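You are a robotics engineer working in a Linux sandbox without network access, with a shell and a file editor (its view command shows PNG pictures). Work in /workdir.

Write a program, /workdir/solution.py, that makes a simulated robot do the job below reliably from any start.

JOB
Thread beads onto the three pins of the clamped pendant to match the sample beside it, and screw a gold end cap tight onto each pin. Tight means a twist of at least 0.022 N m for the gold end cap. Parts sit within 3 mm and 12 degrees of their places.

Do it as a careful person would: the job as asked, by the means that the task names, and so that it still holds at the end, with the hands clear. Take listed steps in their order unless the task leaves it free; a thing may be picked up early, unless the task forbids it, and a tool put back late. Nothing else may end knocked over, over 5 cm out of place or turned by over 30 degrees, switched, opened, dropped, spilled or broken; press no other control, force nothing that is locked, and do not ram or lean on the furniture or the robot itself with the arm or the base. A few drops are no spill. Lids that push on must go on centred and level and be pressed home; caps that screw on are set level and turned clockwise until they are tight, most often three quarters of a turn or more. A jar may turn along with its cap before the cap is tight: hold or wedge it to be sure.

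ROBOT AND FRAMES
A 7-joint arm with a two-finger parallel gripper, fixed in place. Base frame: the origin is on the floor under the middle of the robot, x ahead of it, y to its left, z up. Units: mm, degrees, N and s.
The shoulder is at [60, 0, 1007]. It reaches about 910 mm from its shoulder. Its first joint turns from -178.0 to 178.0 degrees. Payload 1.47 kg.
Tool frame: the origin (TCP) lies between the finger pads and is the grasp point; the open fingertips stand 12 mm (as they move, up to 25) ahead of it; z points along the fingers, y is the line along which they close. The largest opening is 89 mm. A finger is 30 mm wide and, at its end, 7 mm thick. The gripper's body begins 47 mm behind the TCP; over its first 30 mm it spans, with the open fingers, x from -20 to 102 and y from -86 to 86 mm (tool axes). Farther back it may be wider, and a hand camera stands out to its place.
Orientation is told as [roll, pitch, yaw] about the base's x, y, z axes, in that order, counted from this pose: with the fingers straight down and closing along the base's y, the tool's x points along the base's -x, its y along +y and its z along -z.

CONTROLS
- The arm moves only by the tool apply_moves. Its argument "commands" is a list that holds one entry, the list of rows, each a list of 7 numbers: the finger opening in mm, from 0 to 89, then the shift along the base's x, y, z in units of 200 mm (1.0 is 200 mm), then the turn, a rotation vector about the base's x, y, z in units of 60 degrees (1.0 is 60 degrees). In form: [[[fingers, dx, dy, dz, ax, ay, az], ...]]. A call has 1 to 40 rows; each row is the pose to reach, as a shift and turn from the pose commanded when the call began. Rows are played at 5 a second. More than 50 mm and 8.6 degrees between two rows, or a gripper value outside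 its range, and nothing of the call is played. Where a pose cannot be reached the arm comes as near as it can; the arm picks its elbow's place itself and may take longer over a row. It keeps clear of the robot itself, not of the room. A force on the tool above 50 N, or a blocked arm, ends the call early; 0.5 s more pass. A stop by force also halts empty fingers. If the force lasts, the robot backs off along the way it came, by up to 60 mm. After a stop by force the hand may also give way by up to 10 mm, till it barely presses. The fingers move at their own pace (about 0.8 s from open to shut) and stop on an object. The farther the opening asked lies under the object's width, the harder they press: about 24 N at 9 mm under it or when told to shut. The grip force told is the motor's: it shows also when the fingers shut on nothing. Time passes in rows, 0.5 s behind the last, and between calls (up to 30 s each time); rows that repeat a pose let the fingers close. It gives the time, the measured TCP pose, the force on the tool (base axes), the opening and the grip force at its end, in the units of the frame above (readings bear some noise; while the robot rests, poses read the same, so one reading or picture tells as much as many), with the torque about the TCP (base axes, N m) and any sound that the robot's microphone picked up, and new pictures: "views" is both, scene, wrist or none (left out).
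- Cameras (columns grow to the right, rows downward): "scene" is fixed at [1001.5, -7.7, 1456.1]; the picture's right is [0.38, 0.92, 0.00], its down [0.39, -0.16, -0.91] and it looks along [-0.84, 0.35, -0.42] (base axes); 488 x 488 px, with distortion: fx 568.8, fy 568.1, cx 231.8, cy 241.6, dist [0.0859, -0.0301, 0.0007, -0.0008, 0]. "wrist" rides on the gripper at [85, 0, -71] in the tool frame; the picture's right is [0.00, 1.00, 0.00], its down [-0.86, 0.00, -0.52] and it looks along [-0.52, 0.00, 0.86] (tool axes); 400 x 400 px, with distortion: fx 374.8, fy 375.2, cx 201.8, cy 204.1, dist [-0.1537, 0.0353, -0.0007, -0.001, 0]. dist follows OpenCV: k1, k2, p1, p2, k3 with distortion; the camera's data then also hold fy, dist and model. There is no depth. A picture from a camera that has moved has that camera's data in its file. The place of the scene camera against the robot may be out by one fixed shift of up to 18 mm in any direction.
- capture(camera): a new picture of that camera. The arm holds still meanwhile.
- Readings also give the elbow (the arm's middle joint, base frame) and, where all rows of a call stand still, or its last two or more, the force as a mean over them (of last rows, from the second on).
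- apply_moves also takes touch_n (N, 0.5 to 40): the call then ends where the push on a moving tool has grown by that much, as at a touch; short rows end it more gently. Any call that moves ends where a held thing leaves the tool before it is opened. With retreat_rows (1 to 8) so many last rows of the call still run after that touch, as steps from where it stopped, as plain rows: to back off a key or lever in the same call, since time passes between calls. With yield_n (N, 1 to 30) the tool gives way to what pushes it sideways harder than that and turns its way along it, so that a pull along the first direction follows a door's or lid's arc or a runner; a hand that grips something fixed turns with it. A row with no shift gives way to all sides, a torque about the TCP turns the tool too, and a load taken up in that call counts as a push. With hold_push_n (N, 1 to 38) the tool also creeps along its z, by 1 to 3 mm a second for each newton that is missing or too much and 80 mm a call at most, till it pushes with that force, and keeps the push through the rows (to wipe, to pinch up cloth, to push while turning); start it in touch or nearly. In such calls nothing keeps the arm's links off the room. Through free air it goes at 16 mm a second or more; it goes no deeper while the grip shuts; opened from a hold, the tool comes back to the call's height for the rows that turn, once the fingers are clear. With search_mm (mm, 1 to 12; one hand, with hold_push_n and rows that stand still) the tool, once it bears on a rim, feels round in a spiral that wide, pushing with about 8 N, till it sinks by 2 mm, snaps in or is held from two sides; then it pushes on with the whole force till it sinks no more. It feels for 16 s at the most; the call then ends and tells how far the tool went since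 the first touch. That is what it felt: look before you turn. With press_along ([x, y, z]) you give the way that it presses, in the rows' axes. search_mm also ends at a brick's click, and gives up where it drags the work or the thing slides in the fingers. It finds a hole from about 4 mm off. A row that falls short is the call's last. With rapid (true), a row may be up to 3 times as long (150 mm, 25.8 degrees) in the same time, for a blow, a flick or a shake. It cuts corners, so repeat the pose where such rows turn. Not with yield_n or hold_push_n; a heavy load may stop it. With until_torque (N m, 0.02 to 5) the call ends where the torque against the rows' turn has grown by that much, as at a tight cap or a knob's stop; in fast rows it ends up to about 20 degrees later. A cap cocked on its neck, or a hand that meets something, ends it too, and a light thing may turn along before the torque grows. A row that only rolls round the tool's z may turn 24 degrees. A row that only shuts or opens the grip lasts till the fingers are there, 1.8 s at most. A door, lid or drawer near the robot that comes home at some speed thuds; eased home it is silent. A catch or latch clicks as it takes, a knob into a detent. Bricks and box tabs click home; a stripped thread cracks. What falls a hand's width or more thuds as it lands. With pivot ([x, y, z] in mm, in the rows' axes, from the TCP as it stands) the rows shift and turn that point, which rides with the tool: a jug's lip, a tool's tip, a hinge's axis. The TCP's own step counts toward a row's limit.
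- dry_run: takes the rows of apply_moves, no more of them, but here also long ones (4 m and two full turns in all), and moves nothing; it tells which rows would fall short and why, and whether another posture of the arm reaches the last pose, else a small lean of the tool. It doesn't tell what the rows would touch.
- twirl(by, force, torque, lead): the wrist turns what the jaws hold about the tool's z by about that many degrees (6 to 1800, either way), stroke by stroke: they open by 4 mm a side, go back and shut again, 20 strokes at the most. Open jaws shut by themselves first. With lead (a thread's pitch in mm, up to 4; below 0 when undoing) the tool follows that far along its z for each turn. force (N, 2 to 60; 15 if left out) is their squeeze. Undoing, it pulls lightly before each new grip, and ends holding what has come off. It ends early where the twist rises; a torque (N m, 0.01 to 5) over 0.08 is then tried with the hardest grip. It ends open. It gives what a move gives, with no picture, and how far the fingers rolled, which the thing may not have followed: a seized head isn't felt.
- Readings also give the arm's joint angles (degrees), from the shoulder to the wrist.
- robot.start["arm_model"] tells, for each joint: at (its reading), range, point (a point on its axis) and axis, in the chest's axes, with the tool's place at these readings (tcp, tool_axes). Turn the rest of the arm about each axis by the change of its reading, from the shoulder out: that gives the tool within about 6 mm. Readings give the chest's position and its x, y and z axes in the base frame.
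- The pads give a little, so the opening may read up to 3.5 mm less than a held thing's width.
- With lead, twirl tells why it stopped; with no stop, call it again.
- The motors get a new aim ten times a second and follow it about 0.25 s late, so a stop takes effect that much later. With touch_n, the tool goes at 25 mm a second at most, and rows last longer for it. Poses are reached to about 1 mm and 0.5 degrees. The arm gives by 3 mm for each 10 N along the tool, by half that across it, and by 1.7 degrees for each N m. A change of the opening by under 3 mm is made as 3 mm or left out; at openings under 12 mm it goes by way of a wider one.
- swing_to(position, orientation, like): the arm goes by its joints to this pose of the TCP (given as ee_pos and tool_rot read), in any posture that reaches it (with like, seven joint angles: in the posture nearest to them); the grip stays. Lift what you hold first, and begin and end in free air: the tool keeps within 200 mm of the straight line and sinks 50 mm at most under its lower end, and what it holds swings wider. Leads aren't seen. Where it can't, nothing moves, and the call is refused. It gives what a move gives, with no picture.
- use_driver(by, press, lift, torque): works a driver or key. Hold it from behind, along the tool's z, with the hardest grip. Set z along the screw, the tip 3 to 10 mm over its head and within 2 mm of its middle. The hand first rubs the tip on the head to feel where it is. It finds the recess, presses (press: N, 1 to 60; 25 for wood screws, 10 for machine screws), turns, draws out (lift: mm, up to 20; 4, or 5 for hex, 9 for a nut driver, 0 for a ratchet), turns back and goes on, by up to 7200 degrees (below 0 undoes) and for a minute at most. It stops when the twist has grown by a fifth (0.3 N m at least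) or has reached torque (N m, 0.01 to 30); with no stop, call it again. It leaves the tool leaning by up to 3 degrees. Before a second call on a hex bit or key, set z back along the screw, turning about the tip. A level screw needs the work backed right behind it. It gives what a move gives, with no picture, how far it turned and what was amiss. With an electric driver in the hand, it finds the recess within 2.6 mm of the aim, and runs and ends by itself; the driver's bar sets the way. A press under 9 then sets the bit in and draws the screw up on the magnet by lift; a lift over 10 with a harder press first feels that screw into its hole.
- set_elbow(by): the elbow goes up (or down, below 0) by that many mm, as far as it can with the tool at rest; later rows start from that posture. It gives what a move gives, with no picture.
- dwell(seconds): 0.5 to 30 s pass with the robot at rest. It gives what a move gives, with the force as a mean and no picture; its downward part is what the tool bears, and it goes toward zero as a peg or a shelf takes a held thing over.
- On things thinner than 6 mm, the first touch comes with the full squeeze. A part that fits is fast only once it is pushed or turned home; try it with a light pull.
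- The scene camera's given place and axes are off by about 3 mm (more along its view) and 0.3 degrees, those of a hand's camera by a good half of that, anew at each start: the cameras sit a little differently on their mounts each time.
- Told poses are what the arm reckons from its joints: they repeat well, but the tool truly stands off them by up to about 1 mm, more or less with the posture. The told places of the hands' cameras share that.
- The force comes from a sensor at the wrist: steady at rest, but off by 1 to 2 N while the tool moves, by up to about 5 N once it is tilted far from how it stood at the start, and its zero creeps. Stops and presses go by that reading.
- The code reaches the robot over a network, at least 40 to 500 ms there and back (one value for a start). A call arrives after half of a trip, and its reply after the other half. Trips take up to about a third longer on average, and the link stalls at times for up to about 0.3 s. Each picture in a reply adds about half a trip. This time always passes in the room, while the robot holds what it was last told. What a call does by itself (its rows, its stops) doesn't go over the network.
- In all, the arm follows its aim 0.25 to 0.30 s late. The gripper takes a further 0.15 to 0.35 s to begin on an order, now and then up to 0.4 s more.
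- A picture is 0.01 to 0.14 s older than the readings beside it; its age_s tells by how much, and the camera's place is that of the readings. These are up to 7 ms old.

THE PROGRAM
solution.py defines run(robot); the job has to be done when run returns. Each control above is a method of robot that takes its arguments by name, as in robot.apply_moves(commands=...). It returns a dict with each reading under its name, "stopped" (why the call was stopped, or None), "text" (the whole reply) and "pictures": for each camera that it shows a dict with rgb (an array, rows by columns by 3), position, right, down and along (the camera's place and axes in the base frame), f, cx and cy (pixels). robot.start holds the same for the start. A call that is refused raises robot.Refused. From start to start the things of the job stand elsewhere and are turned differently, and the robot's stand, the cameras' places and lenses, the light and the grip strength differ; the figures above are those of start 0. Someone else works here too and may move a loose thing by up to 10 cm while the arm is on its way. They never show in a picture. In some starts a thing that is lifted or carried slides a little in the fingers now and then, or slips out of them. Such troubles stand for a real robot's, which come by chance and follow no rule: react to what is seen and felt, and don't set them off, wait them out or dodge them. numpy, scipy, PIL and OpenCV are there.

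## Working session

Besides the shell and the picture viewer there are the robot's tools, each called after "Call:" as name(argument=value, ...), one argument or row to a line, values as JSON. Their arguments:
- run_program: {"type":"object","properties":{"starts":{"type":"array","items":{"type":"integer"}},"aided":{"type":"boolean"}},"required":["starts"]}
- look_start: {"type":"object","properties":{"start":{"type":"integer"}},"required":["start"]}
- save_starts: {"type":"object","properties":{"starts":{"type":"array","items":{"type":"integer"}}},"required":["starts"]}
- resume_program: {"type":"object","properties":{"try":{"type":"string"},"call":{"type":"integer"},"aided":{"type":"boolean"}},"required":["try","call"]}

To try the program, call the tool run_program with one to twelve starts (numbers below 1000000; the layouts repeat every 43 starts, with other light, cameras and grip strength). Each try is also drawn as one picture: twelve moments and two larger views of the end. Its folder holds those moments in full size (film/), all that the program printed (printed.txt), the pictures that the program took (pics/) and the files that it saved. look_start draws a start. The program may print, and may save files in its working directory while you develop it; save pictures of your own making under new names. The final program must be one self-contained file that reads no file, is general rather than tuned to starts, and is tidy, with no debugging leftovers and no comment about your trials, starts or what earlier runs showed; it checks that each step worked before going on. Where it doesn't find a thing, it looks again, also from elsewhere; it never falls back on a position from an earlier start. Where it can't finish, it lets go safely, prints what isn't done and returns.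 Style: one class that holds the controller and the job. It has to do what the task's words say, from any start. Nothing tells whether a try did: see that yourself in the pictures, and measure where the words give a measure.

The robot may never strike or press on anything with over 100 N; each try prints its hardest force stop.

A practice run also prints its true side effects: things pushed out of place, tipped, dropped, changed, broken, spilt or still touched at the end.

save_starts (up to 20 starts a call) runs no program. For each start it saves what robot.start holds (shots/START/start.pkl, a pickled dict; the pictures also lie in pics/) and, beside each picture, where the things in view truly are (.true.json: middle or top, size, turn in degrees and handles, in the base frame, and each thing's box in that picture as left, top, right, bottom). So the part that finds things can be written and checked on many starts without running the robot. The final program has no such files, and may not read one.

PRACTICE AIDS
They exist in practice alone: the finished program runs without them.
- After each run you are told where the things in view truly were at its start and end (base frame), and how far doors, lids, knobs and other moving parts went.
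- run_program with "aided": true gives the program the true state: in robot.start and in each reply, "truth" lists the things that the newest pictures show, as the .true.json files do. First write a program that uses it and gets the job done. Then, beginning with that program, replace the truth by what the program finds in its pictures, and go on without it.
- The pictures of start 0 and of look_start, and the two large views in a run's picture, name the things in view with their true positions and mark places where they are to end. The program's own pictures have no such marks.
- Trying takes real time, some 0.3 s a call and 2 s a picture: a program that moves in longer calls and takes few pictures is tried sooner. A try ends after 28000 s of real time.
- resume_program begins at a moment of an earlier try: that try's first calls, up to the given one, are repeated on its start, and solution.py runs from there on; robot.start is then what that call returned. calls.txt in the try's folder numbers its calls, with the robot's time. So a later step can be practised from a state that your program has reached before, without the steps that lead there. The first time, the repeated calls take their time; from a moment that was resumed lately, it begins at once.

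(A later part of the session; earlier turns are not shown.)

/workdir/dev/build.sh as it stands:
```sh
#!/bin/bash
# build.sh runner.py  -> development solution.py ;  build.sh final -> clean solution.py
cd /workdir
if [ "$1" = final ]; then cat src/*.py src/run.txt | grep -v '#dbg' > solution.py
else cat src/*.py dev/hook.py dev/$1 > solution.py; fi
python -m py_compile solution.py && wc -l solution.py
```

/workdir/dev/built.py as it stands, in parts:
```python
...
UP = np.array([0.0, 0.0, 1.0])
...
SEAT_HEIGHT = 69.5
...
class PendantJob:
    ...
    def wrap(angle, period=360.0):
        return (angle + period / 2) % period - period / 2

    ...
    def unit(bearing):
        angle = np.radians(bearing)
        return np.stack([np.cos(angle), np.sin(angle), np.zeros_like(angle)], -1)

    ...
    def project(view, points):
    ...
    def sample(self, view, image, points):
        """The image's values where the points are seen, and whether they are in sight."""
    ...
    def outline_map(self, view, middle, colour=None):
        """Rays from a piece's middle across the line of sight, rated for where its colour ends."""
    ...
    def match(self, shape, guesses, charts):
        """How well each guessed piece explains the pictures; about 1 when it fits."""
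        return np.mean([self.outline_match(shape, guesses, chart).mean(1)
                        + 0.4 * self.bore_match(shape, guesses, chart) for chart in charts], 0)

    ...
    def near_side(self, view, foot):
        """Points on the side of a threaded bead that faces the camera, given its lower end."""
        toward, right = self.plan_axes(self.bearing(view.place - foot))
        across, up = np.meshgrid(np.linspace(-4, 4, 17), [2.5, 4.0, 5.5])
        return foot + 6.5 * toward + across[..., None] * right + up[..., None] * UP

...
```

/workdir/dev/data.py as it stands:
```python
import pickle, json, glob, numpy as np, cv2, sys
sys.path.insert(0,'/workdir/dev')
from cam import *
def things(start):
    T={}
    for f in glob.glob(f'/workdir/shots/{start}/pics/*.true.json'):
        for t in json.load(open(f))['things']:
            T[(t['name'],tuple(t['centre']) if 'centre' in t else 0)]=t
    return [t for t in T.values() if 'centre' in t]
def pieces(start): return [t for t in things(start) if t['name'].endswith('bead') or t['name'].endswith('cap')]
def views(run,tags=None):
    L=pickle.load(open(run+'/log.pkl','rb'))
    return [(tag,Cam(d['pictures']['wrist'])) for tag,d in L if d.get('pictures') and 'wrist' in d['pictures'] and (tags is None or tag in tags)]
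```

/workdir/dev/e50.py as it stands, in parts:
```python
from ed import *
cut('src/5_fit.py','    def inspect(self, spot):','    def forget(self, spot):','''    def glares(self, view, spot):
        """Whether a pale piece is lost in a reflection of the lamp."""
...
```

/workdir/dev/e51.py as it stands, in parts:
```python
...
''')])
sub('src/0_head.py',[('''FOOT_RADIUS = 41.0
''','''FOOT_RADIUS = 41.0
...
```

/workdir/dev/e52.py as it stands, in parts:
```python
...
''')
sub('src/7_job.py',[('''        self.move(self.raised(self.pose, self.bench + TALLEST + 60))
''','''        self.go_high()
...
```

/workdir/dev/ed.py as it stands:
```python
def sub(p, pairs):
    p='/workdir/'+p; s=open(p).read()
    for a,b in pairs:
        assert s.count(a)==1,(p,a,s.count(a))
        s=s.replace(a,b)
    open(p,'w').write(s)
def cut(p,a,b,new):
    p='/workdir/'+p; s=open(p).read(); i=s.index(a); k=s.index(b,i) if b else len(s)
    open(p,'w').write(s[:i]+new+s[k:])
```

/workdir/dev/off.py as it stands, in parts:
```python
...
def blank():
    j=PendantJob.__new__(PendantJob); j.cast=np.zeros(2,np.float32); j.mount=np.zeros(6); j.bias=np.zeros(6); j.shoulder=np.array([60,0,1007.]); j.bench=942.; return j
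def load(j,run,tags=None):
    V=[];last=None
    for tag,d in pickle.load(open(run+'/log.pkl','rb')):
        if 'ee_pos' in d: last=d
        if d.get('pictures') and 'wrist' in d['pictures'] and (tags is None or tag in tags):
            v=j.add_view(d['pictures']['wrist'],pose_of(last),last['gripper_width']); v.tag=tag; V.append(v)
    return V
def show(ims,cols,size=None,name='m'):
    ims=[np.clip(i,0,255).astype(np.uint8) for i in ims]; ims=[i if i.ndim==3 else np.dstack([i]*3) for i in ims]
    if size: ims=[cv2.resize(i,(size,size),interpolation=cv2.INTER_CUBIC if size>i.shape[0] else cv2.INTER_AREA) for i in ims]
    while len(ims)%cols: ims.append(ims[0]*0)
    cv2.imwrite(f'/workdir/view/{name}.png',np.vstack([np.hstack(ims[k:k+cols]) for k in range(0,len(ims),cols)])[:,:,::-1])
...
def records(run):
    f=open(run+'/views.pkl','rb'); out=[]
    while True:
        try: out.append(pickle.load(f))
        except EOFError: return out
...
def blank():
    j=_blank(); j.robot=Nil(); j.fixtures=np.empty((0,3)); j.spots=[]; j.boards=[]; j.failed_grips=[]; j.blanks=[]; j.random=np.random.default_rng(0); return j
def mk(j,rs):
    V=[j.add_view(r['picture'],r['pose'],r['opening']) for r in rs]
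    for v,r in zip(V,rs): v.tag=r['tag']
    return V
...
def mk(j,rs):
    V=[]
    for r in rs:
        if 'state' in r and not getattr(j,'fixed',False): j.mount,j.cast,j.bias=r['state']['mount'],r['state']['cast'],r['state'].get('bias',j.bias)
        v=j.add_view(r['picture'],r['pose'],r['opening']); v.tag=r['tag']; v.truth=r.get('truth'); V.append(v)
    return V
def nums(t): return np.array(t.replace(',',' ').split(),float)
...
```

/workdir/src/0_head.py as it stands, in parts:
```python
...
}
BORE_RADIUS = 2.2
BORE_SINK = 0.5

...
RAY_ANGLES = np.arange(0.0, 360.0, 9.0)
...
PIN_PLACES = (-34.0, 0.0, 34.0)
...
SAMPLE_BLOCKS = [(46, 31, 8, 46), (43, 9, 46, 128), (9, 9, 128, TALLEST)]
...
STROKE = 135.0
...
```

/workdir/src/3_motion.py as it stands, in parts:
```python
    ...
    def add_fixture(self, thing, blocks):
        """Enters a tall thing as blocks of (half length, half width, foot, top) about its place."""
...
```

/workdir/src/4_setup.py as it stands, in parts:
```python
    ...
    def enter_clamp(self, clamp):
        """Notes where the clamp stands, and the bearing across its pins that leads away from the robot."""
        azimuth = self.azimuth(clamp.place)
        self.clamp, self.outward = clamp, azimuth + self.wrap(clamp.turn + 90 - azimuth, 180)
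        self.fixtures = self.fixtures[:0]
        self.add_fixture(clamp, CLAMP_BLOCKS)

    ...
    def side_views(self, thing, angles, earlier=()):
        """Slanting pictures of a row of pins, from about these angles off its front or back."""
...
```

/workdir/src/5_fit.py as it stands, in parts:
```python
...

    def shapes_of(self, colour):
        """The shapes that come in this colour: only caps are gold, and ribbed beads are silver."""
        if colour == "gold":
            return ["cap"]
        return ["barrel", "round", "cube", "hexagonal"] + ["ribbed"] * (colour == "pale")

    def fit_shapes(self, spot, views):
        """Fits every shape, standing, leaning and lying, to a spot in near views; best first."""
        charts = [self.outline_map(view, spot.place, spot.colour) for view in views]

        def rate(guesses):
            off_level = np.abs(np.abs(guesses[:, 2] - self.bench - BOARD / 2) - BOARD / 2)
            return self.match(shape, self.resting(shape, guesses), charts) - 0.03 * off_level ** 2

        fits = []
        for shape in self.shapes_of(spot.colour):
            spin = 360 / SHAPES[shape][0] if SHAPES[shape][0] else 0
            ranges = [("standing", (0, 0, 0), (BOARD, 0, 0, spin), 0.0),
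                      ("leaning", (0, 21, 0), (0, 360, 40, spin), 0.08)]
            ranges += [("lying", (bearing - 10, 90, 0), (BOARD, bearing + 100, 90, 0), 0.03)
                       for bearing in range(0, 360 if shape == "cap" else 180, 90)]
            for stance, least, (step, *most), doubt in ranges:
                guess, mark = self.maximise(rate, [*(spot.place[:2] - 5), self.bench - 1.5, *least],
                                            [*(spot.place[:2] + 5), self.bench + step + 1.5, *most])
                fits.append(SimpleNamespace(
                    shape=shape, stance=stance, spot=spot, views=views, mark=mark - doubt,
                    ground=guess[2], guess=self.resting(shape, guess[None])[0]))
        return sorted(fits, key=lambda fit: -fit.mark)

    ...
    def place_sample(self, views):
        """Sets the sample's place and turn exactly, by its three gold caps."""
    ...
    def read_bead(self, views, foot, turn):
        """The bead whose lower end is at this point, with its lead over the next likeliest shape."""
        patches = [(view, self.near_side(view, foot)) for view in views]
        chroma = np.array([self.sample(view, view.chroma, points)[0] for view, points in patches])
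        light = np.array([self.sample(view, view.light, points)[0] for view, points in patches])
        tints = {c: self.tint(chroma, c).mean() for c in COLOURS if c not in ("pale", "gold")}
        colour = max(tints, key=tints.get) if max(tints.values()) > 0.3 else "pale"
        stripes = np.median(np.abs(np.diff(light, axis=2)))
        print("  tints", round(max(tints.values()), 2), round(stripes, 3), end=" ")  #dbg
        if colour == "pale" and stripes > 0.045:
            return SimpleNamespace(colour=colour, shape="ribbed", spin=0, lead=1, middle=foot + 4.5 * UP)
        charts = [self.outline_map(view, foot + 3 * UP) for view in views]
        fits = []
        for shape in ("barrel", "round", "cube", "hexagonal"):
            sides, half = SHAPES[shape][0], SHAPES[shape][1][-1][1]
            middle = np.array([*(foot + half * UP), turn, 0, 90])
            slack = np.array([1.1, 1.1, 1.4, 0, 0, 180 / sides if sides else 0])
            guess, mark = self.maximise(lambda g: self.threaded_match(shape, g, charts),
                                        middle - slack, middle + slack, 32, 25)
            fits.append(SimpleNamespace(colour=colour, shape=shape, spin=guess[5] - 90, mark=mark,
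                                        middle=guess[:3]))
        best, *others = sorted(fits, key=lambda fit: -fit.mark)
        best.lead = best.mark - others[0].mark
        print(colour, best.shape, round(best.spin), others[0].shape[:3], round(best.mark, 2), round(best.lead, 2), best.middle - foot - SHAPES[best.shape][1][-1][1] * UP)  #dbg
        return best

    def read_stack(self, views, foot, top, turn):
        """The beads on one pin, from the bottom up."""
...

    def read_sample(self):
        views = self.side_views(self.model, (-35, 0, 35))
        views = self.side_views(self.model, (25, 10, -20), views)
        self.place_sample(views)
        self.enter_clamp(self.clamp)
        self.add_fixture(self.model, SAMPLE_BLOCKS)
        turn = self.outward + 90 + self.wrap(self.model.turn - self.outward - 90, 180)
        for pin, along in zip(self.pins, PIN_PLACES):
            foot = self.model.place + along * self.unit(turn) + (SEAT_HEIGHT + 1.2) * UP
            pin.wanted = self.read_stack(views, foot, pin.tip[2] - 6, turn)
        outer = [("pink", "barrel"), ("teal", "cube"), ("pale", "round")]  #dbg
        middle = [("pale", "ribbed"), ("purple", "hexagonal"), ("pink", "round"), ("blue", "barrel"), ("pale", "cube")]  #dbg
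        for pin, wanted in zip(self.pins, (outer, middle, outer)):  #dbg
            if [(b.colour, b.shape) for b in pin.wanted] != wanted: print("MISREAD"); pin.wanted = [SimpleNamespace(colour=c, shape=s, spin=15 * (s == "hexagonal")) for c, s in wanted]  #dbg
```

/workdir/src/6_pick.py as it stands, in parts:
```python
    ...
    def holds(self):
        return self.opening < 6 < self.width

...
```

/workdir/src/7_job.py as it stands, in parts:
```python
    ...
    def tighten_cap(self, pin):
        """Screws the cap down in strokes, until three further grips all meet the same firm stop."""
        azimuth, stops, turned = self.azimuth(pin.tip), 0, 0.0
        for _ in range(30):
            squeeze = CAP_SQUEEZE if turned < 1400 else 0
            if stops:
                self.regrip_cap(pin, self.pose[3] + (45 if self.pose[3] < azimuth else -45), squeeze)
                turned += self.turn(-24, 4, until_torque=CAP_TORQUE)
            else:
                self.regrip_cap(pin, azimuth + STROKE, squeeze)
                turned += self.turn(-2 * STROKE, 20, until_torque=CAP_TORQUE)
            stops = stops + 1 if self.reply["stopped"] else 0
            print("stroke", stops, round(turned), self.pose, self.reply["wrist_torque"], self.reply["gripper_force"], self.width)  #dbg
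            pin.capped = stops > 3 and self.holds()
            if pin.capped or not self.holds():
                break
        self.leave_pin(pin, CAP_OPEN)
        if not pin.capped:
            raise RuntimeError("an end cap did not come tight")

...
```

```bash
cd /workdir/dev && sed -n 80,120p off.py; cat t32.py; grep -h "inspect pale" ../runs/026_start4/calls.log ../runs/027_start19/calls.log ../runs/026_start9/calls.log
```

```text
    """State of a full run after its set-up, from the log."""
    run=run if '/' in run else '/workdir/runs/'+run
    rs=records(run); j=blank(); log=open(run+'/calls.log').read(); j.log=log; j.rs=rs
    st=[r for r in rs if 'survey' in r['tag']][0]['state']; j.mount,j.cast,j.bench=st['mount'],st['cast'],st['bench']
    feet=nums(re.findall(r'# pins \[(.*?)\]',log)[-1]).reshape(3,3)
    j.outward=j.bearing(feet[2]-feet[0])-90; j.outward=j.azimuth(feet[1])+j.wrap(j.outward-j.azimuth(feet[1])); j.feet=feet
    j.clamp=SimpleNamespace(turn=j.outward+90,place=np.append(feet[1,:2],j.bench)); j.add_fixture(j.clamp,CLAMP_BLOCKS)
    m=re.findall(r'# sample namespace\(match=\S+ turn=np.float64\((.*?)\), place=array\(\[(.*?)\]',log)[-1]
    j.model=SimpleNamespace(turn=float(m[0]),place=nums(m[1])); j.add_fixture(j.model,SAMPLE_BLOCKS)
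    j.overview=mk(j,[r for r in rs if 'find_sample' in r['tag']]); j.pose=j.overview[-1].pose
    return j
from off import *
# t32.py  run:view:x,y,z ...  crops round a place
ims=[]
for a in sys.argv[1:]:
    run,ks,p=a.split(':'); rs=records('/workdir/runs/'+run); j=blank(); p=nums(p)
    for k in ks.split(','):
        v=mk(j,[rs[int(k)]])[0]; c=j.project(v,p); s=375/np.linalg.norm(p-v.place); kk=300/(2*50*s)
        M=np.array([[kk,0,150-kk*c[0]],[0,kk,150-kk*c[1]]]); ims.append(cv2.warpAffine(v.rgb,M,(300,300),flags=cv2.INTER_CUBIC))
show(ims,4)
# inspect pale [ 677.77 -163.3   949.4 ] round standing [ 676.01 -163.11  952.11    0.      0.      0.  ] 5.0 1.03 | cube standing 0.66
# inspect pale [606.85  85.52 949.4 ] cube standing [606.88  85.42 952.14   0.     0.    65.42] 5.2 0.95 | round standing 0.5
# inspect pale [582.55 120.47 949.4 ] ribbed standing [581.62 120.28 949.42   0.     0.     0.  ] 4.5 0.62 | round standing 0.58
# inspect pale [581.62 120.28 949.42] ribbed standing [581.63 120.33 949.76   0.     0.     0.  ] 4.9 0.54 | round standing 0.49
# inspect pale [581.63 120.33 949.76] ribbed standing [581.6  120.36 949.76   0.     0.     0.  ] 4.9 0.58 | round standing 0.5
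# inspect pale [631.1  222.27 949.4 ] round standing [629.15 221.78 946.45   0.     0.     0.  ] -0.7 0.91 | hexagonal leaning 0.63
# inspect pale [583.13 120.56 949.4 ] ribbed standing [581.76 120.23 949.95   0.     0.     0.  ] 5.1 0.58 | round standing 0.57
# inspect pale [581.76 120.23 949.95] ribbed standing [581.76 120.29 949.74   0.     0.     0.  ] 4.8 0.64 | round standing 0.59
# inspect pale [581.76 120.29 949.74] ribbed standing [581.4  120.21 949.56   0.     0.     0.  ] 4.7 0.62 | round standing 0.59
# inspect pale [606.8  85.9 949.4] cube standing [606.66  85.23 951.73   0.     0.    64.28] 4.8 0.93 | cube lying 0.52
# inspect pale [371.66 444.58 949.7 ] round standing [371.63 444.15 947.44   0.     0.     0.  ] -0.0 1.0 | cube standing 0.69
# inspect pale [187.18 525.87 949.7 ] cube standing [185.12 523.65 952.42   0.     0.    14.09] 5.2 0.88 | round standing 0.49
# inspect pale [115.98 499.75 949.7 ] ribbed standing [115.6  499.26 950.73   0.     0.     0.  ] 5.5 0.62 | round leaning 0.56
# inspect pale [172.08 651.32 949.7 ] round standing [170.62 649.3  947.64   0.     0.     0.  ] 0.2 0.99 | hexagonal standing 0.64
# inspect pale [116.28 500.36 949.7 ] round leaning [117.65 499.9  948.86 207.14  21.     0.  ] -0.4 0.64 | ribbed standing 0.64
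# inspect pale [117.65 499.9  948.86] ribbed standing [115.5  499.31 950.7    0.     0.     0.  ] 5.5 0.58 | barrel standing 0.5
# inspect pale [188.52 526.34 949.7 ] cube standing [185.2  523.58 952.81   0.     0.    14.36] 5.6 0.81 | round standing 0.47
# inspect pale [427.68 437.88 948.8 ] cube standing [426.06 436.98 946.57   0.     0.    20.79] 0.3 0.86 | cube leaning 0.62
# inspect pale [520.24 436.04 948.8 ] round standing [520.45 433.66 946.18   0.     0.     0.  ] -0.4 0.79 | cube standing 0.67
# inspect pale [224.56 490.54 948.8 ] ribbed standing [223.76 489.36 949.07   0.     0.     0.  ] 4.8 0.64 | barrel standing 0.6
# inspect pale [223.76 489.36 949.07] ribbed standing [224.17 489.12 949.02   0.     0.     0.  ] 4.7 0.64 | barrel standing 0.57
# inspect pale [299.7  621.36 948.8 ] round standing [298.73 621.02 946.57   0.     0.     0.  ] 0.0 0.93 | barrel standing 0.62
# inspect pale [225.25 490.47 948.8 ] ribbed standing [223.9  489.39 948.76   0.     0.     0.  ] 4.5 0.6 | barrel standing 0.56
# inspect pale [223.9  489.39 948.76] ribbed standing [224.35 489.11 949.42   0.     0.     0.  ] 5.1 0.63 | barrel standing 0.53
# inspect pale [426.42 438.08 948.8 ] cube standing [425.94 437.12 946.73   0.     0.    23.52] 0.4 0.91 | cube leaning 0.62
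# inspect pale [425.63 440.32 948.8 ] cube standing [425.94 436.97 946.52   0.     0.    20.54] 0.2 0.95 | round standing 0.55
# inspect pale [325.48 478.07 948.8 ] cube standing [326.2  478.38 951.8    0.     0.    29.93] 5.5 0.96 | round standing 0.53
```

```bash
cd /workdir/dev && cat > t40.py <<'E'
from off import *
# gathers the close views of pale pieces
out=[]
for run in sorted(sum((glob.glob(f'/workdir/runs/{a}*') for a in sys.argv[1:]),[])):
    rs=records(run); L=open(run+'/calls.log').read().split('\n'); vs=[]; items=[]
    for l in L:
        m=re.match(r"# view (\d+) \['close_views",l)
        if m: vs.append(int(m[1]))
        m=re.match(r'# inspect (\w+) \[(.*?)\] (\w+) (\w+) \[(.*?)\] (\S+) (\S+) \| (\w+) (\w+) (\S+)',l)
        if m:
            if m[1]=='pale' and float(m[7])>0.35: items.append(dict(run=run[-11:],place=nums(m[2]),shape=m[3],stance=m[4],guess=nums(m[5]),mark=float(m[7]),rs=[rs[k] for k in vs[-2:]]))
            vs=[]
    out+=items
pickle.dump(out,open('/tmp/pale.pkl','wb')); print(len(out))
E
python t40.py 024 026 027 && cat > t41.py <<'E'
from off import *
I=pickle.load(open('/tmp/pale.pkl','rb')); j=blank(); ims=[]
sel=[i for i in I if i['shape']=='ribbed'][::2][:30]+[i for i in I if i['shape']!='ribbed'][::4][:30]
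for it in sel:
    for v in mk(j,it['rs']):
        p=it['guess'][:3]; c=j.project(v,p); s=375/np.linalg.norm(p-v.place); kk=100/(2*13*s)
        M=np.array([[kk,0,50-kk*c[0]],[0,kk,50-kk*c[1]]]); ims.append(cv2.warpAffine(v.rgb,M,(100,100),flags=cv2.INTER_CUBIC))
show(ims,12)
E
python t41.py
```

```text
221
```

View /workdir/view/m.png

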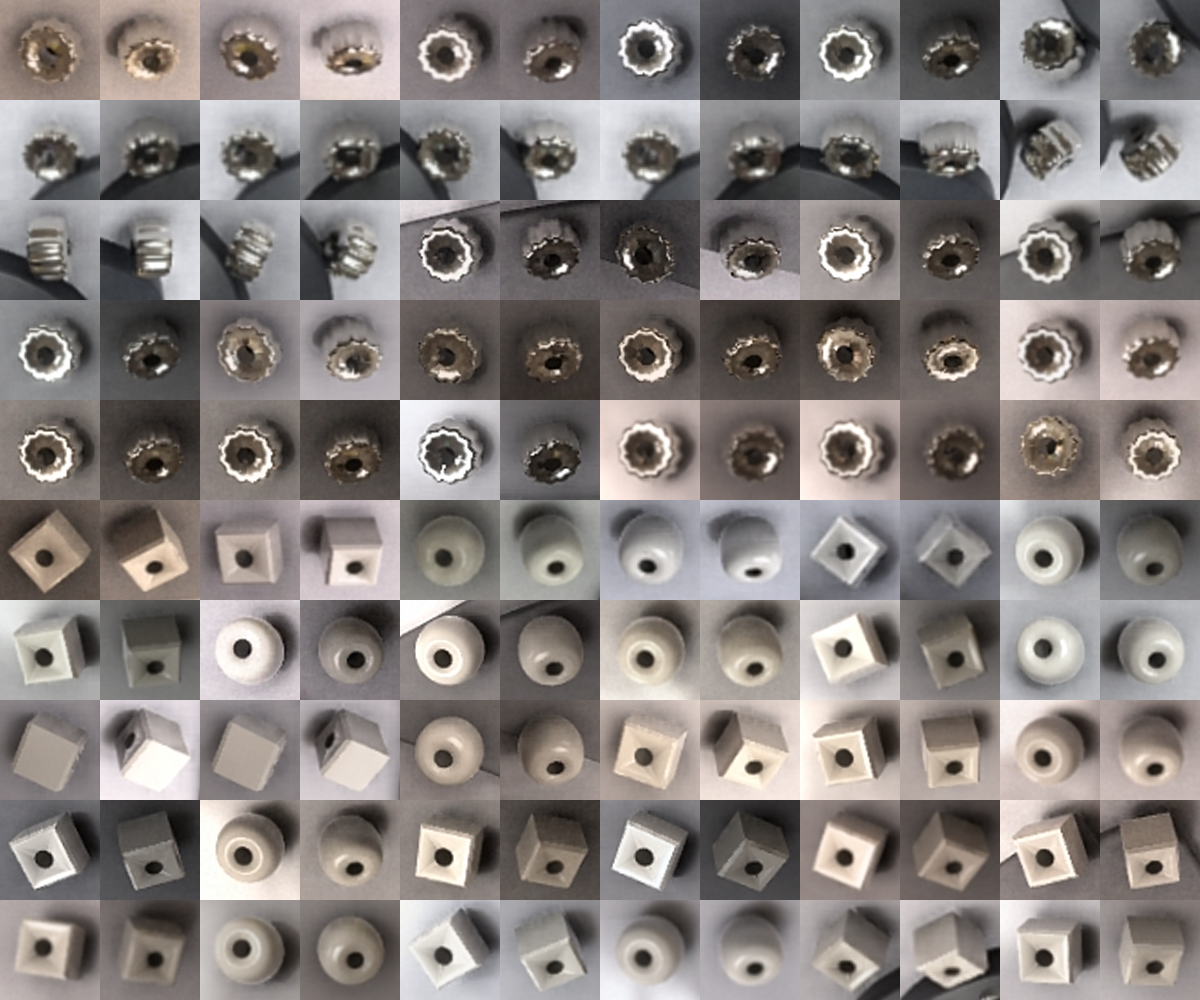

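```bash
cd /workdir/dev && cat > t42.py <<'E'
from off import *
I=pickle.load(open('/tmp/pale.pkl','rb')); j=blank(); R=[]
for it in I:
    f=[]
    for v in mk(j,it['rs']):
        ch=j.outline_map(v,it['place'])
        pts=it['place']+ch.rays[:,None]*np.arange(2.0,6.6,0.5)[:,None]
        l,_=j.sample(v,v.light,pts)
        g,_=j.sample(v,ndimage.gaussian_gradient_magnitude(v.light,1.0),pts)
        g=g*375/np.linalg.norm(it['place']-v.place)
        f.append([np.median(g),np.percentile(g,35),np.percentile(g,25),np.median(np.abs(np.diff(l,axis=0))),np.percentile(l,75)-np.percentile(l,25)])
    R.append((it['shape']=='ribbed',np.mean(f,0),it))
for k in range(5):
    a=np.sort([r[1][k] for r in R if r[0]]); b=np.sort([r[1][k] for r in R if not r[0]])
    print(k,'silver',(a[:6]*100).round(1),np.median(a).round(3),'white',(b[-6:]*100).round(1),np.median(b).round(3))
for r in sorted([r for r in R if not r[0]],key=lambda r:-r[1][1])[:6]: print(r[1],r[2]['run'],r[2]['shape'],r[2]['mark'],r[2]['place'],r[2]['guess'])
for r in sorted([r for r in R if r[0]],key=lambda r:r[1][1])[:6]: print(r[1],r[2]['run'],r[2]['shape'],r[2]['mark'],r[2]['place'],r[2]['guess'])
E
python t42.py
```

```text
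0 silver [15.2 15.7 15.7 16.4 17.  17.4] 0.232 white [15.7 15.8 16.1 16.9 19.7 23.5] 0.125
1 silver [11.  11.6 12.5 12.5 12.6 12.7] 0.17 white [11.8 11.9 12.2 12.4 13.5 17.7] 0.089
2 silver [9.  9.2 9.3 9.4 9.8 9.8] 0.134 white [ 9.8  9.8  9.8 10.4 10.4 14.1] 0.07
3 silver [4.7 4.9 5.1 5.1 5.2 5.2] 0.072 white [5.8 5.9 6.1 6.1 6.7 8. ] 0.04
4 silver [32.8 33.3 33.4 39.3 39.7 39.9] 0.582 white [ 73.2  75.1  78.4  83.5  88.4 105.7] 0.453
[0.23 0.18 0.14 0.08 0.56] 027_start19 round 0.64 [116.28 500.36 949.7 ] [117.65 499.9  948.86 207.14  21.     0.  ]
[0.2  0.14 0.1  0.06 1.06] 024_start11 cube 0.76 [118.93 483.98 949.6 ] [117.23 479.15 952.08   0.     0.    82.02]
[0.17 0.12 0.1  0.06 0.59] 024_start39 round 0.87 [ 94.16 717.82 949.5 ] [ 91.84 716.02 946.91   0.     0.     0.  ]
[0.16 0.12 0.1  0.07 0.64] 024_start31 round 0.86 [591.86 326.69 949.7 ] [589.85 326.37 948.24   0.     0.     0.  ]
[0.15 0.12 0.1  0.05 0.72] 024_start21 round 0.98 [428.46 374.32 948.6 ] [429.26 374.09 951.43   0.     0.     0.  ]
[0.14 0.12 0.1  0.06 0.68] 027_start29 round 1.0 [ 463.63 -214.25  948.3 ] [ 463.41 -214.99  951.28    0.      0.      0.  ]
[0.16 0.11 0.09 0.06 0.4 ] 027_start16 ribbed 0.63 [212.06 622.22 944.55] [212.1  622.38 944.81   0.     0.     0.  ]
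[0.16 0.12 0.09 0.05 0.43] 027_start22 ribbed 0.67 [318.53 420.76 949.  ] [318.94 419.91 946.27 189.37  21.01   0.  ]
[0.15 0.12 0.1  0.07 0.52] 024_start25 ribbed 0.42 [267.27 246.14 949.1 ] [266.64 245.85 947.66 176.96  90.     0.  ]
[0.17 0.13 0.09 0.05 0.33] 027_start26 ribbed 0.66 [480.97 374.81 948.8 ] [480.67 374.38 945.28   0.     0.     0.  ]
[0.17 0.13 0.1  0.06 0.44] 027_start22 ribbed 0.62 [356.72 421.16 946.18] [356.47 421.14 946.   147.62  21.02   0.  ]
[0.16 0.13 0.1  0.06 0.53] 024_start25 ribbed 0.41 [265.04 242.12 947.87] [265.4  243.38 946.77 288.86  35.06   0.  ]
```

```bash
cd /workdir/dev && cat > t42.py <<'E'
from off import *
I=pickle.load(open('/tmp/pale.pkl','rb')); j=blank(); R=[]
for it in I:
    f=[]
    for v in mk(j,it['rs']):
        ch=j.outline_map(v,it['place']); a,b=ch.rays[0],ch.rays[10]
        t=np.arange(-11,11.1,0.4); pts=it['place']+t[:,None,None]*a+t[:,None]*b; r=np.hypot(t[:,None],t)
        l,_=j.sample(v,v.light,pts); o=[]
        for size in (5,7,9):
            res=l-ndimage.median_filter(l,size)
            for rad in (6,7.5): o+=[np.abs(res)[r<rad].mean(),np.maximum(res,0)[r<rad].mean()]
        for size in (7,11):
            res=l-ndimage.grey_opening(l,size); o+=[res[r<7].mean()]
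        f.append(o)
    R.append((it['shape']=='ribbed' or (it['run']=='027_start19' and it['mark']<0.7),np.mean(f,0),it))
for k in range(len(R[0][1])):
    a=np.sort([r[1][k] for r in R if r[0]]); b=np.sort([r[1][k] for r in R if not r[0]])
    print(k,'silver',(a[:6]*100).round(1),np.median(a).round(3),'white',(b[-6:]*100).round(1),np.median(b).round(3), round(a[0]/b[-1],2))
E
python t42.py
```

```text
0 silver [3.4 3.6 3.7 3.7 3.8 3.8] 0.052 white [2.6 2.7 2.8 2.8 2.8 2.8] 0.021 1.23
1 silver [1.3 1.5 1.5 1.5 1.6 1.7] 0.024 white [0.6 0.6 0.6 0.6 0.7 0.7] 0.004 1.97
2 silver [3.  3.1 3.2 3.3 3.3 3.3] 0.047 white [2.2 2.3 2.3 2.4 2.4 2.7] 0.018 1.1
3 silver [1.4 1.5 1.5 1.5 1.5 1.6] 0.022 white [0.6 0.6 0.6 0.6 0.6 0.6] 0.004 2.25
4 silver [5.9 6.1 6.4 6.5 6.5 6.5] 0.09 white [5.5 5.5 5.8 5.8 5.8 5.9] 0.045 1.0
5 silver [2.1 2.4 2.6 2.7 2.7 2.9] 0.042 white [1.2 1.2 1.3 1.3 1.3 1.3] 0.009 1.55
6 silver [5.1 5.4 5.7 5.8 5.9 6. ] 0.08 white [4.5 4.7 4.7 4.8 5.  5.3] 0.037 0.95
7 silver [2.4 2.5 2.5 2.6 2.6 2.6] 0.037 white [1.1 1.1 1.2 1.2 1.2 1.3] 0.009 1.92
8 silver [8.3 8.4 8.9 9.  9.2 9.3] 0.125 white [8.9 9.  9.5 9.5 9.6 9.7] 0.073 0.86
9 silver [2.7 3.1 3.7 3.7 3.7 3.7] 0.056 white [1.9 1.9 2.  2.  2.1 2.1] 0.014 1.3
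10 silver [7.2 7.5 8.  8.2 8.3 8.4] 0.11 white [7.3 7.5 7.6 7.8 8.  8.4] 0.06 0.86
11 silver [3.2 3.3 3.3 3.3 3.5 3.5] 0.049 white [1.8 1.8 1.8 1.8 1.9 1.9] 0.014 1.65
12 silver [6.3 6.4 6.9 7.3 7.4 7.5] 0.109 white [4.6 4.7 4.7 4.8 5.4 5.5] 0.033 1.16
13 silver [ 9.2  9.4  9.8 10.2 10.4 10.8] 0.173 white [16.5 16.5 16.8 16.8 17.7 18.4] 0.112 0.5
```

```bash
cd /workdir && python - <<'E'
import glob,re,collections,numpy as np
S=collections.defaultdict(list)
for d in sorted(sum((glob.glob(f'/workdir/runs/{a}*') for a in ('024','026','027')),[])):
    t=open(d+'/calls.log').read()
    for m in re.finditer(r'#   tints (\S+) (\S+) (?:# (pale|pink|teal|purple|blue) (\w+) (\S+) (\w+) (\S+) (\S+))?',t):
        S[(m[3],m[4])].append([float(m[1]),float(m[2])]+([float(m[5]),float(m[7]),float(m[8])] if m[3] else [0,0,0]))
for k,v in S.items():
    v=np.array(v); print(k,len(v),'tint',v[:,0].min(),v[:,0].max(),'stripes',v[:,1].min(),v[:,1].max(),'spin',v[:,2].min(),v[:,2].max(),'mark',v[:,3].min(),'lead',np.sort(v[:,4])[:5])
E
```

```text
('pink', 'barrel') 60 tint 0.93 1.0 stripes 0.017 0.053 spin 0.0 0.0 mark 0.2 lead [0.07 0.1  0.1  0.1  0.11]
('teal', 'cube') 60 tint 0.72 1.0 stripes 0.003 0.013 spin -4.0 4.0 mark 0.5 lead [0.3  0.31 0.32 0.32 0.33]
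('pale', 'round') 60 tint 0.0 0.08 stripes 0.011 0.033 spin 0.0 0.0 mark 0.32 lead [0.06 0.09 0.1  0.11 0.11]
(None, None) 30 tint 0.0 0.02 stripes 0.058 0.131 spin 0.0 0.0 mark 0.0 lead [0. 0. 0. 0. 0.]
('purple', 'hexagonal') 30 tint 0.7 1.0 stripes 0.003 0.014 spin 14.0 18.0 mark 0.44 lead [0.27 0.27 0.28 0.28 0.29]
('pink', 'round') 30 tint 0.98 1.0 stripes 0.012 0.026 spin 0.0 0.0 mark 0.39 lead [0.09 0.1  0.11 0.12 0.12]
('blue', 'barrel') 30 tint 0.82 1.0 stripes 0.012 0.041 spin 0.0 0.0 mark 0.41 lead [0.08 0.18 0.19 0.21 0.21]
('pale', 'cube') 30 tint 0.0 0.01 stripes 0.002 0.007 spin -2.0 3.0 mark 0.47 lead [0.27 0.28 0.29 0.29 0.3 ]
```

```bash
cd /workdir/dev && cat > t43.py <<'E'
from off import *
R=[]
for run in sorted(sum((glob.glob(f'/workdir/runs/{a}*') for a in ('024','026','027')),[])):
    rs=records(run); j=blank(); log=open(run+'/calls.log').read()
    V=mk(j,[r for r in rs if 'read_sample' in r['tag']]); m=re.findall(r'# placed \[(.*?)\] (\S+)',log)[-1]; place=nums(m[0]); turn=float(m[1])
    for along,z,silver in ((0,0,1),(-34,28.4,0),(34,28.4,0),(0,50.2,0)):
        foot=place+along*j.unit(turn)+(SEAT_HEIGHT+1.2+z)*UP
        light=np.array([j.sample(v,v.light,j.near_side(v,foot))[0] for v in V])
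        d=np.diff(light,axis=2)
        f=[np.median(np.abs(d)),np.median(np.abs(np.diff(d,axis=2))),np.mean(np.abs(light-ndimage.median_filter(light,(1,1,7),mode='nearest'))),np.median(np.abs(d-np.median(d,axis=2,keepdims=True))),np.median(np.abs(light-ndimage.gaussian_filter1d(light,2,axis=2,mode='nearest')))]
        R.append((silver,f,run[-11:]))
for k in range(5):
    a=np.sort([r[1][k] for r in R if r[0]]); b=np.sort([r[1][k] for r in R if not r[0]])
    print(k,'silver',(a[:6]*100).round(1),np.median(a).round(3),'white',(b[-6:]*100).round(1),np.median(b).round(3), round(a[0]/b[-1],2))
E
python t43.py
```

```text
0 silver [6.  6.  6.7 6.8 6.8 7.4] 0.096 white [2.6 2.6 2.6 2.8 2.9 3.2] 0.015 1.89
1 silver [6.  6.3 6.6 6.7 7.1 7.2] 0.105 white [0.8 0.8 0.8 0.8 0.9 0.9] 0.005 6.95
2 silver [4.3 4.7 5.6 5.6 5.8 5.8] 0.077 white [0.3 0.3 0.4 0.4 0.4 0.5] 0.002 7.91
3 silver [5.5 5.7 6.5 6.6 6.7 6.7] 0.093 white [1.2 1.2 1.4 1.4 1.5 1.6] 0.009 3.52
4 silver [5.1 5.8 5.9 6.  6.1 6.1] 0.089 white [0.9 0.9 0.9 0.9 1.  1.1] 0.006 4.6
```

```bash
cd /workdir/dev && python - <<'E'
from ed import *
sub('src/5_fit.py',[
('''    def shapes_of(self, colour):
        """The shapes that come in this colour: only caps are gold, and ribbed beads are silver."""
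        if colour == "gold":
            return ["cap"]
        return ["barrel", "round", "cube", "hexagonal"] + ["ribbed"] * (colour == "pale")
''','''    def sparkle(self, chart):
        """How much of a piece is small bright flecks, as on polished metal."""
        x, y = np.meshgrid(*[np.linspace(-10, 10, 51)] * 2)
        points = chart.middle + np.dstack([x, y]) @ chart.rays[[0, len(RAY_ANGLES) // 4]]
        light, _ = self.sample(chart.view, chart.view.light, points)
        return np.maximum(light - ndimage.median_filter(light, 5), 0)[np.hypot(x, y) < 7.5].mean()

    def likely_shapes(self, colour, charts):
        """Only caps are gold, and of the pale beads only the ribbed silver one sparkles."""
        if colour == "gold":
            return ["cap"]
        sparkle = np.mean([self.sparkle(chart) for chart in charts]) if colour == "pale" else 0
        if sparkle: print("sparkle", round(sparkle, 4))  #dbg
        return PLAIN_SHAPES * int(sparkle < 0.012) + ["ribbed"] * int(sparkle > 0.008)
'''),
('for shape in self.shapes_of(spot.colour):','for shape in self.likely_shapes(spot.colour, charts):'),
('''        stripes = np.median(np.abs(np.diff(light, axis=2)))
''','''        stripes = np.median(np.abs(np.diff(light, 2, axis=2)))
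'''),
('stripes > 0.045','stripes > 0.025'),
('for shape in ("barrel", "round", "cube", "hexagonal"):','for shape in PLAIN_SHAPES:'),
])
cut('src/5_fit.py','    def read_sample(self):','        outer = [','''    def read_sample(self):
        """Notes for each pin the beads that the sample shows; looks again while one is in doubt."""
        views = self.side_views(self.model, (-35, 0, 35))
        for angles in ((25, 10, -20), (-30, -10, 20), (-25, 0, 30)):
            views = self.side_views(self.model, angles, views)
            self.place_sample(views)
            self.enter_clamp(self.clamp)
            self.add_fixture(self.model, SAMPLE_BLOCKS)
            turn = self.outward + 90 + self.wrap(self.model.turn - self.outward - 90, 180)
            for pin, along in zip(self.pins, PIN_PLACES):
                foot = self.model.place + along * self.unit(turn) + (SEAT_HEIGHT + 1.2) * UP
                pin.wanted = self.read_stack(views, foot, pin.tip[2] - 6, turn)
            if min(bead.lead for pin in self.pins for bead in pin.wanted) > 0.05:
                break
''')
sub('src/0_head.py',[('BORE_RADIUS = 2.2\n','PLAIN_SHAPES = ["barrel", "round", "cube", "hexagonal"]\nBORE_RADIUS = 2.2\n')])
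sub('src/7_job.py',[('pin.capped = stops > 3 and self.holds()\n            if pin.capped or not self.holds():\n                break\n        self.leave_pin',
 'if stops > 3 or not self.holds():\n                break\n        pin.capped = stops > 3 and self.holds() and turned > STROKE\n        self.leave_pin')])
E
cat ed.py; sed -n '/def read_sample/,$p' ../src/5_fit.py; sed -n '/def tighten_cap/,/the job/p' ../src/7_job.py
```

```text
def sub(p, pairs):
    p='/workdir/'+p; s=open(p).read()
    for a,b in pairs:
        assert s.count(a)==1,(p,a,s.count(a))
        s=s.replace(a,b)
    open(p,'w').write(s)
def cut(p,a,b,new):
    p='/workdir/'+p; s=open(p).read(); i=s.index(a); k=s.index(b,i) if b else len(s)
    open(p,'w').write(s[:i]+new+s[k:])
    def read_sample(self):
        """Notes for each pin the beads that the sample shows; looks again while one is in doubt."""
        views = self.side_views(self.model, (-35, 0, 35))
        for angles in ((25, 10, -20), (-30, -10, 20), (-25, 0, 30)):
            views = self.side_views(self.model, angles, views)
            self.place_sample(views)
            self.enter_clamp(self.clamp)
            self.add_fixture(self.model, SAMPLE_BLOCKS)
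            turn = self.outward + 90 + self.wrap(self.model.turn - self.outward - 90, 180)
            for pin, along in zip(self.pins, PIN_PLACES):
                foot = self.model.place + along * self.unit(turn) + (SEAT_HEIGHT + 1.2) * UP
                pin.wanted = self.read_stack(views, foot, pin.tip[2] - 6, turn)
            if min(bead.lead for pin in self.pins for bead in pin.wanted) > 0.05:
                break
        outer = [("pink", "barrel"), ("teal", "cube"), ("pale", "round")]  #dbg
        middle = [("pale", "ribbed"), ("purple", "hexagonal"), ("pink", "round"), ("blue", "barrel"), ("pale", "cube")]  #dbg
        for pin, wanted in zip(self.pins, (outer, middle, outer)):  #dbg
            if [(b.colour, b.shape) for b in pin.wanted] != wanted: print("MISREAD"); pin.wanted = [SimpleNamespace(colour=c, shape=s, spin=15 * (s == "hexagonal")) for c, s in wanted]  #dbg

    def tighten_cap(self, pin):
        """Screws the cap down in strokes, until three further grips all meet the same firm stop."""
        azimuth, stops, turned = self.azimuth(pin.tip), 0, 0.0
        for _ in range(30):
            squeeze = CAP_SQUEEZE if turned < 1400 else 0
            if stops:
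                self.regrip_cap(pin, self.pose[3] + (45 if self.pose[3] < azimuth else -45), squeeze)
                turned += self.turn(-24, 4, until_torque=CAP_TORQUE)
            else:
                self.regrip_cap(pin, azimuth + STROKE, squeeze)
                turned += self.turn(-2 * STROKE, 20, until_torque=CAP_TORQUE)
            stops = stops + 1 if self.reply["stopped"] else 0
            print("stroke", stops, round(turned), self.pose, self.reply["wrist_torque"], self.reply["gripper_force"], self.width)  #dbg
            if stops > 3 or not self.holds():
                break
        pin.capped = stops > 3 and self.holds() and turned > STROKE
        self.leave_pin(pin, CAP_OPEN)
        if not pin.capped:
            raise RuntimeError("an end cap did not come tight")

    # ------------------------------------------------------------------ the job
```

```bash
cd /workdir/dev && cat > t44.py <<'E'
from off import *
I=pickle.load(open('/tmp/pale.pkl','rb')); j=blank(); R=[]
for it in I:
    ch=[j.outline_map(v,it['place'],'pale') for v in mk(j,it['rs'])]
    R.append((it['shape']=='ribbed' or (it['run']=='027_start19' and it['mark']<0.7),np.mean([j.sparkle(c) for c in ch])))
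print(np.sort([r[1] for r in R if r[0]])[:8]*100,np.sort([r[1] for r in R if not r[0]])[-8:]*100)
E
python t44.py; cd ..; dev/build.sh final; awk 'length>100' solution.py | wc -l; awk 'length>110{print FILENAME": "FNR": "length}' solution.py; grep -n "dbg\|print" solution.py
```

```text
[1.44 1.48 1.5  1.53 1.53 1.54 1.56 1.56] [0.59 0.59 0.6  0.6  0.61 0.61 0.63 0.65]
1498 solution.py
57
solution.py: 789: 111
solution.py: 850: 112
solution.py: 999: 112
solution.py: 1026: 111
solution.py: 1105: 116
solution.py: 1319: 111
1486:            print("Done: all beads are threaded and the three end caps are tight.")
1488:            print(f"Not finished: {trouble}.")
1490:                print(f"Pin {number}: {pin.beads} beads on, cap {'' if pin.capped else 'not '}tight.")
1494:            print(f"The hand could not be cleared: {trouble}.")
```

```bash
cd /workdir && awk 'length>100 && !/#dbg/{print FILENAME":"FNR":"$0}' src/*.py; python - <<'E'
import re,collections
s=open('/workdir/solution.py').read()
c=collections.Counter(re.findall(r'[A-Za-z_]\w*',s))
print([n for n in re.findall(r'def (\w+)',s)+re.findall(r'^([A-Z_]+) =',s,re.M) if c[n]<2])
print([n for n in set(re.findall(r'self\.(\w+)',s)) if c[n]<2])
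print(sorted(n for n in c if c[n]==1 and re.search(r'\b'+n+r'\b[^\n"#]*=[^=]',s) and not re.search(r'(#|""")[^\n]*\b'+n+r'\b',s)))
E
```

```text
src/0_head.py:71:# Screwing a cap on: half a stroke's angle, the fingers' openings, and the twist taken as tight (N m).
src/2_vision.py:39:        """The error in the camera's told pose that does not turn with the hand, from opposed views."""
src/3_motion.py:36:        return np.column_stack([np.full(len(poses), self.opening), (poses[:, :3] - self.aim[0]) / 200,
src/3_motion.py:68:            if self.reply["stopped"] or np.linalg.norm(gap[:3]) > 4 or np.linalg.norm(self.wrap(gap[3:])) > 2:
src/3_motion.py:81:        self.note(self.robot.apply_moves(commands=[[[opening] + [0.0] * 6] * (1 + rest)], **options))
src/3_motion.py:90:                    position=pose[:3].tolist(), like=[float(azimuth), -20.0, 0.0, 90.0, 0.0, 80.0, 0.0],
src/3_motion.py:136:        """How much farther the arm could stretch, fold or turn its last joint, whichever is least."""
src/3_motion.py:162:        """Takes the lowest way past the clamp and the sample, or else a detour; tells if it arrived."""
src/3_motion.py:198:        poses = np.append(self.aim[0], self.pose[3:]) + np.outer(depths[1:] + depths[-1:], [*along, 0, 0])
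src/3_motion.py:211:            self.fixtures = np.vstack([self.fixtures, thing.place + points + np.outer(z[shell], UP)])
src/3_motion.py:222:        """The pose from which the target is seen at this distance, so far off the picture's middle."""
src/4_setup.py:34:        """Notes where the clamp stands, and the bearing across its pins that leads away from the robot."""
src/4_setup.py:45:        return points, self.sample(view, view.rgb, points)[0], self.sample(view, view.chroma, points)[0]
src/4_setup.py:50:        middle = ndimage.gaussian_filter1d(self.tint(chroma, "gold").mean(0), 8)[30:-30].argmax() + 30
src/4_setup.py:101:            return np.concatenate([gaps, 0.1 * guess[:2], [10 * (guess[2] - self.mount[2])], guess[3:6]])
src/4_setup.py:107:            sights = [np.array([self.sight_pin(view, foot, reach) for foot in feet]) for view in views]
src/4_setup.py:199:            stale = sum(np.abs(self.wrap(self.bearing(sights) - self.bearing(target - view.place))) < 10
src/4_setup.py:208:        """Two near pictures of a place on the bench, one steep and one slanting, from a new side."""
src/4_setup.py:215:            options.append((4 * distance + 150 * stale + 6 * abs(lean) + abs(pair[0, 3] - self.pose[3]),
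src/4_setup.py:220:                    self.in_sight(p[:3] + self.axes(p) @ CAMERA_PLACE, target, margin) for p in pair):
src/5_fit.py:12:                                normals=self.unit(NORMAL_ANGLES)[:, :2] @ plane - 7.5 / distance * sight)
src/5_fit.py:16:            chroma = ndimage.gaussian_filter1d(self.sample(view, view.chroma, points)[0], 0.6, 0, mode="wrap")
src/5_fit.py:21:            edge = np.linalg.norm(ndimage.gaussian_filter1d(rgb, 1.0, 1, order=1), axis=2) * np.exp(gain / 0.7)
src/5_fit.py:30:        axis, down = ahead * np.sin(tilt) + UP * np.cos(tilt), ahead * np.cos(tilt) - UP * np.sin(tilt)
src/5_fit.py:58:        light, _ = self.sample(chart.view, chart.view.light, end[:, None, None] + radii * spokes[:, None])
src/5_fit.py:67:        """About 1 where a sharp edge runs through a point along its tangent, less where none does."""
src/5_fit.py:82:        return 0.5 * marks + 0.7 * (chart.rating[ray, whole] * (1 - part) + chart.rating[ray, whole + 1] * part)
src/5_fit.py:173:            rival = next(fit for fit in others if (fit.shape, fit.stance) != (best.shape, best.stance)
src/5_fit.py:207:                spot = min(spots, key=lambda s: (s.shape is None, self.blanks_at(s), s.strength < 0.56,
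src/5_fit.py:233:                tint, _ = self.sample(view, gold, caps[:, :, None] + np.outer(across, right) + np.outer(up, UP))
src/5_fit.py:258:            shown = chart.rays[:, 2] / chart.rays[:, 2].max() < np.sin(np.arctan((2 * half - 6) / 7))
src/5_fit.py:261:                corners = self.unit(guesses[:, 3:4] + guesses[:, 5:6] + (np.arange(sides) + 0.5) * 360 / sides)
src/5_fit.py:265:                total += 0.25 * ((self.edge_match(chart.view, points, UP).mean(2) - 0.12) * facing).sum(1)
src/5_fit.py:269:        """The bead whose lower end is at this point, with its lead over the next likeliest shape."""
src/5_fit.py:278:            return SimpleNamespace(colour=colour, shape="ribbed", spin=0, lead=1, middle=foot + 4.5 * UP)
src/6_pick.py:5:        maps = [self.sample(view, ndimage.maximum_filter(1 - self.feature(view, "plain"), 3), points)
src/6_pick.py:11:        heights = FOOT * (np.linalg.norm((points - self.clamp.place)[..., :2], axis=-1) < FOOT_RADIUS + 2)
src/6_pick.py:20:        tops = [np.append(s.place[:2], self.bench + 14) + rim for s in self.spots if s is not piece.spot]
src/6_pick.py:25:        x, y = (v.ravel() for v in np.meshgrid(np.linspace(-15, 15, 9), [-1, -0.8, -0.55, -0.3, 0.3, 0.55, 0.8, 1]))
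src/6_pick.py:40:        poses = np.column_stack([piece.guess[:3] + ahead[:, None] * self.unit(heading), heading, lean])
src/6_pick.py:44:        poses[:, 2] += piece.ground + 1 + (lean == 0) - self.fingertips(poses, openings)[..., 2].min(1)
src/6_pick.py:52:        """What speaks against each grip in its surroundings: reach, clutter and earlier failures."""
src/6_pick.py:60:        around = cameras[:, None] * [1, 1, 0] + self.bench * UP + 20 * self.unit(np.arange(0, 360, 45))
src/6_pick.py:83:        upright = self.wrap(np.degrees(np.arctan2(bore[:, 0], -bore[:, 2])) - 15, 360 if cap else 180) + 15
src/6_pick.py:115:        """The cheapest grip that has room, with the way in to it; the hand is to end at this heading."""
src/6_pick.py:122:            room = self.clearance(self.withdrawn(grip.pose, np.arange(0, 130, 12)), grip.opening, near).min()
src/6_pick.py:124:                sides = {side: self.sweep_room(grip, side, np.vstack([near, others])) for side in (-1, 1)}
src/6_pick.py:169:        if self.lower(((grip.pose[:3] - self.pose[:3]) @ along - 6, 4), (6, 2), touch=4, along=along):
src/6_pick.py:198:        """The hand's pose over a flat, empty and handy place near by, to set the held piece down."""
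src/6_pick.py:212:                self.holding_pose(place + 7 * UP, grip.local, self.azimuth(place) + turn, grip.set_lean)
src/6_pick.py:230:            self.spots.append(SimpleNamespace(place=place, colour=grip.piece.spot.colour, strength=1.0,
src/7_job.py:11:            if grip.direct and self.travel(self.shifted(20 * UP, over)) and self.move(over, stride=25, rest=1):
src/7_job.py:31:        self.travel(self.holding_pose(pin.tip + 18 * UP, [0, 0, FINGERTIP], self.outward + pin.side))
src/7_job.py:75:        """Rolls the hand about the upright through a point in tool axes; tells how far clockwise."""
src/7_job.py:89:        """Sets the held cap on the pin and gives it a first turn; tells whether it stays at a pull."""
src/7_job.py:143:                self.regrip_cap(pin, self.pose[3] + (45 if self.pose[3] < azimuth else -45), squeeze)
src/7_job.py:190:                print(f"Pin {number}: {pin.beads} beads on, cap {'' if pin.capped else 'not '}tight.")
['__init__']
[]
['bool', 'borderMode', 'capture', 'f_scale', 'hold_push_n', 'indexing', 'like', 'loss', 'mode', 'orientation', 'percentile', 'search_mm', 'set_elbow', 'touch_n', 'yield']
```

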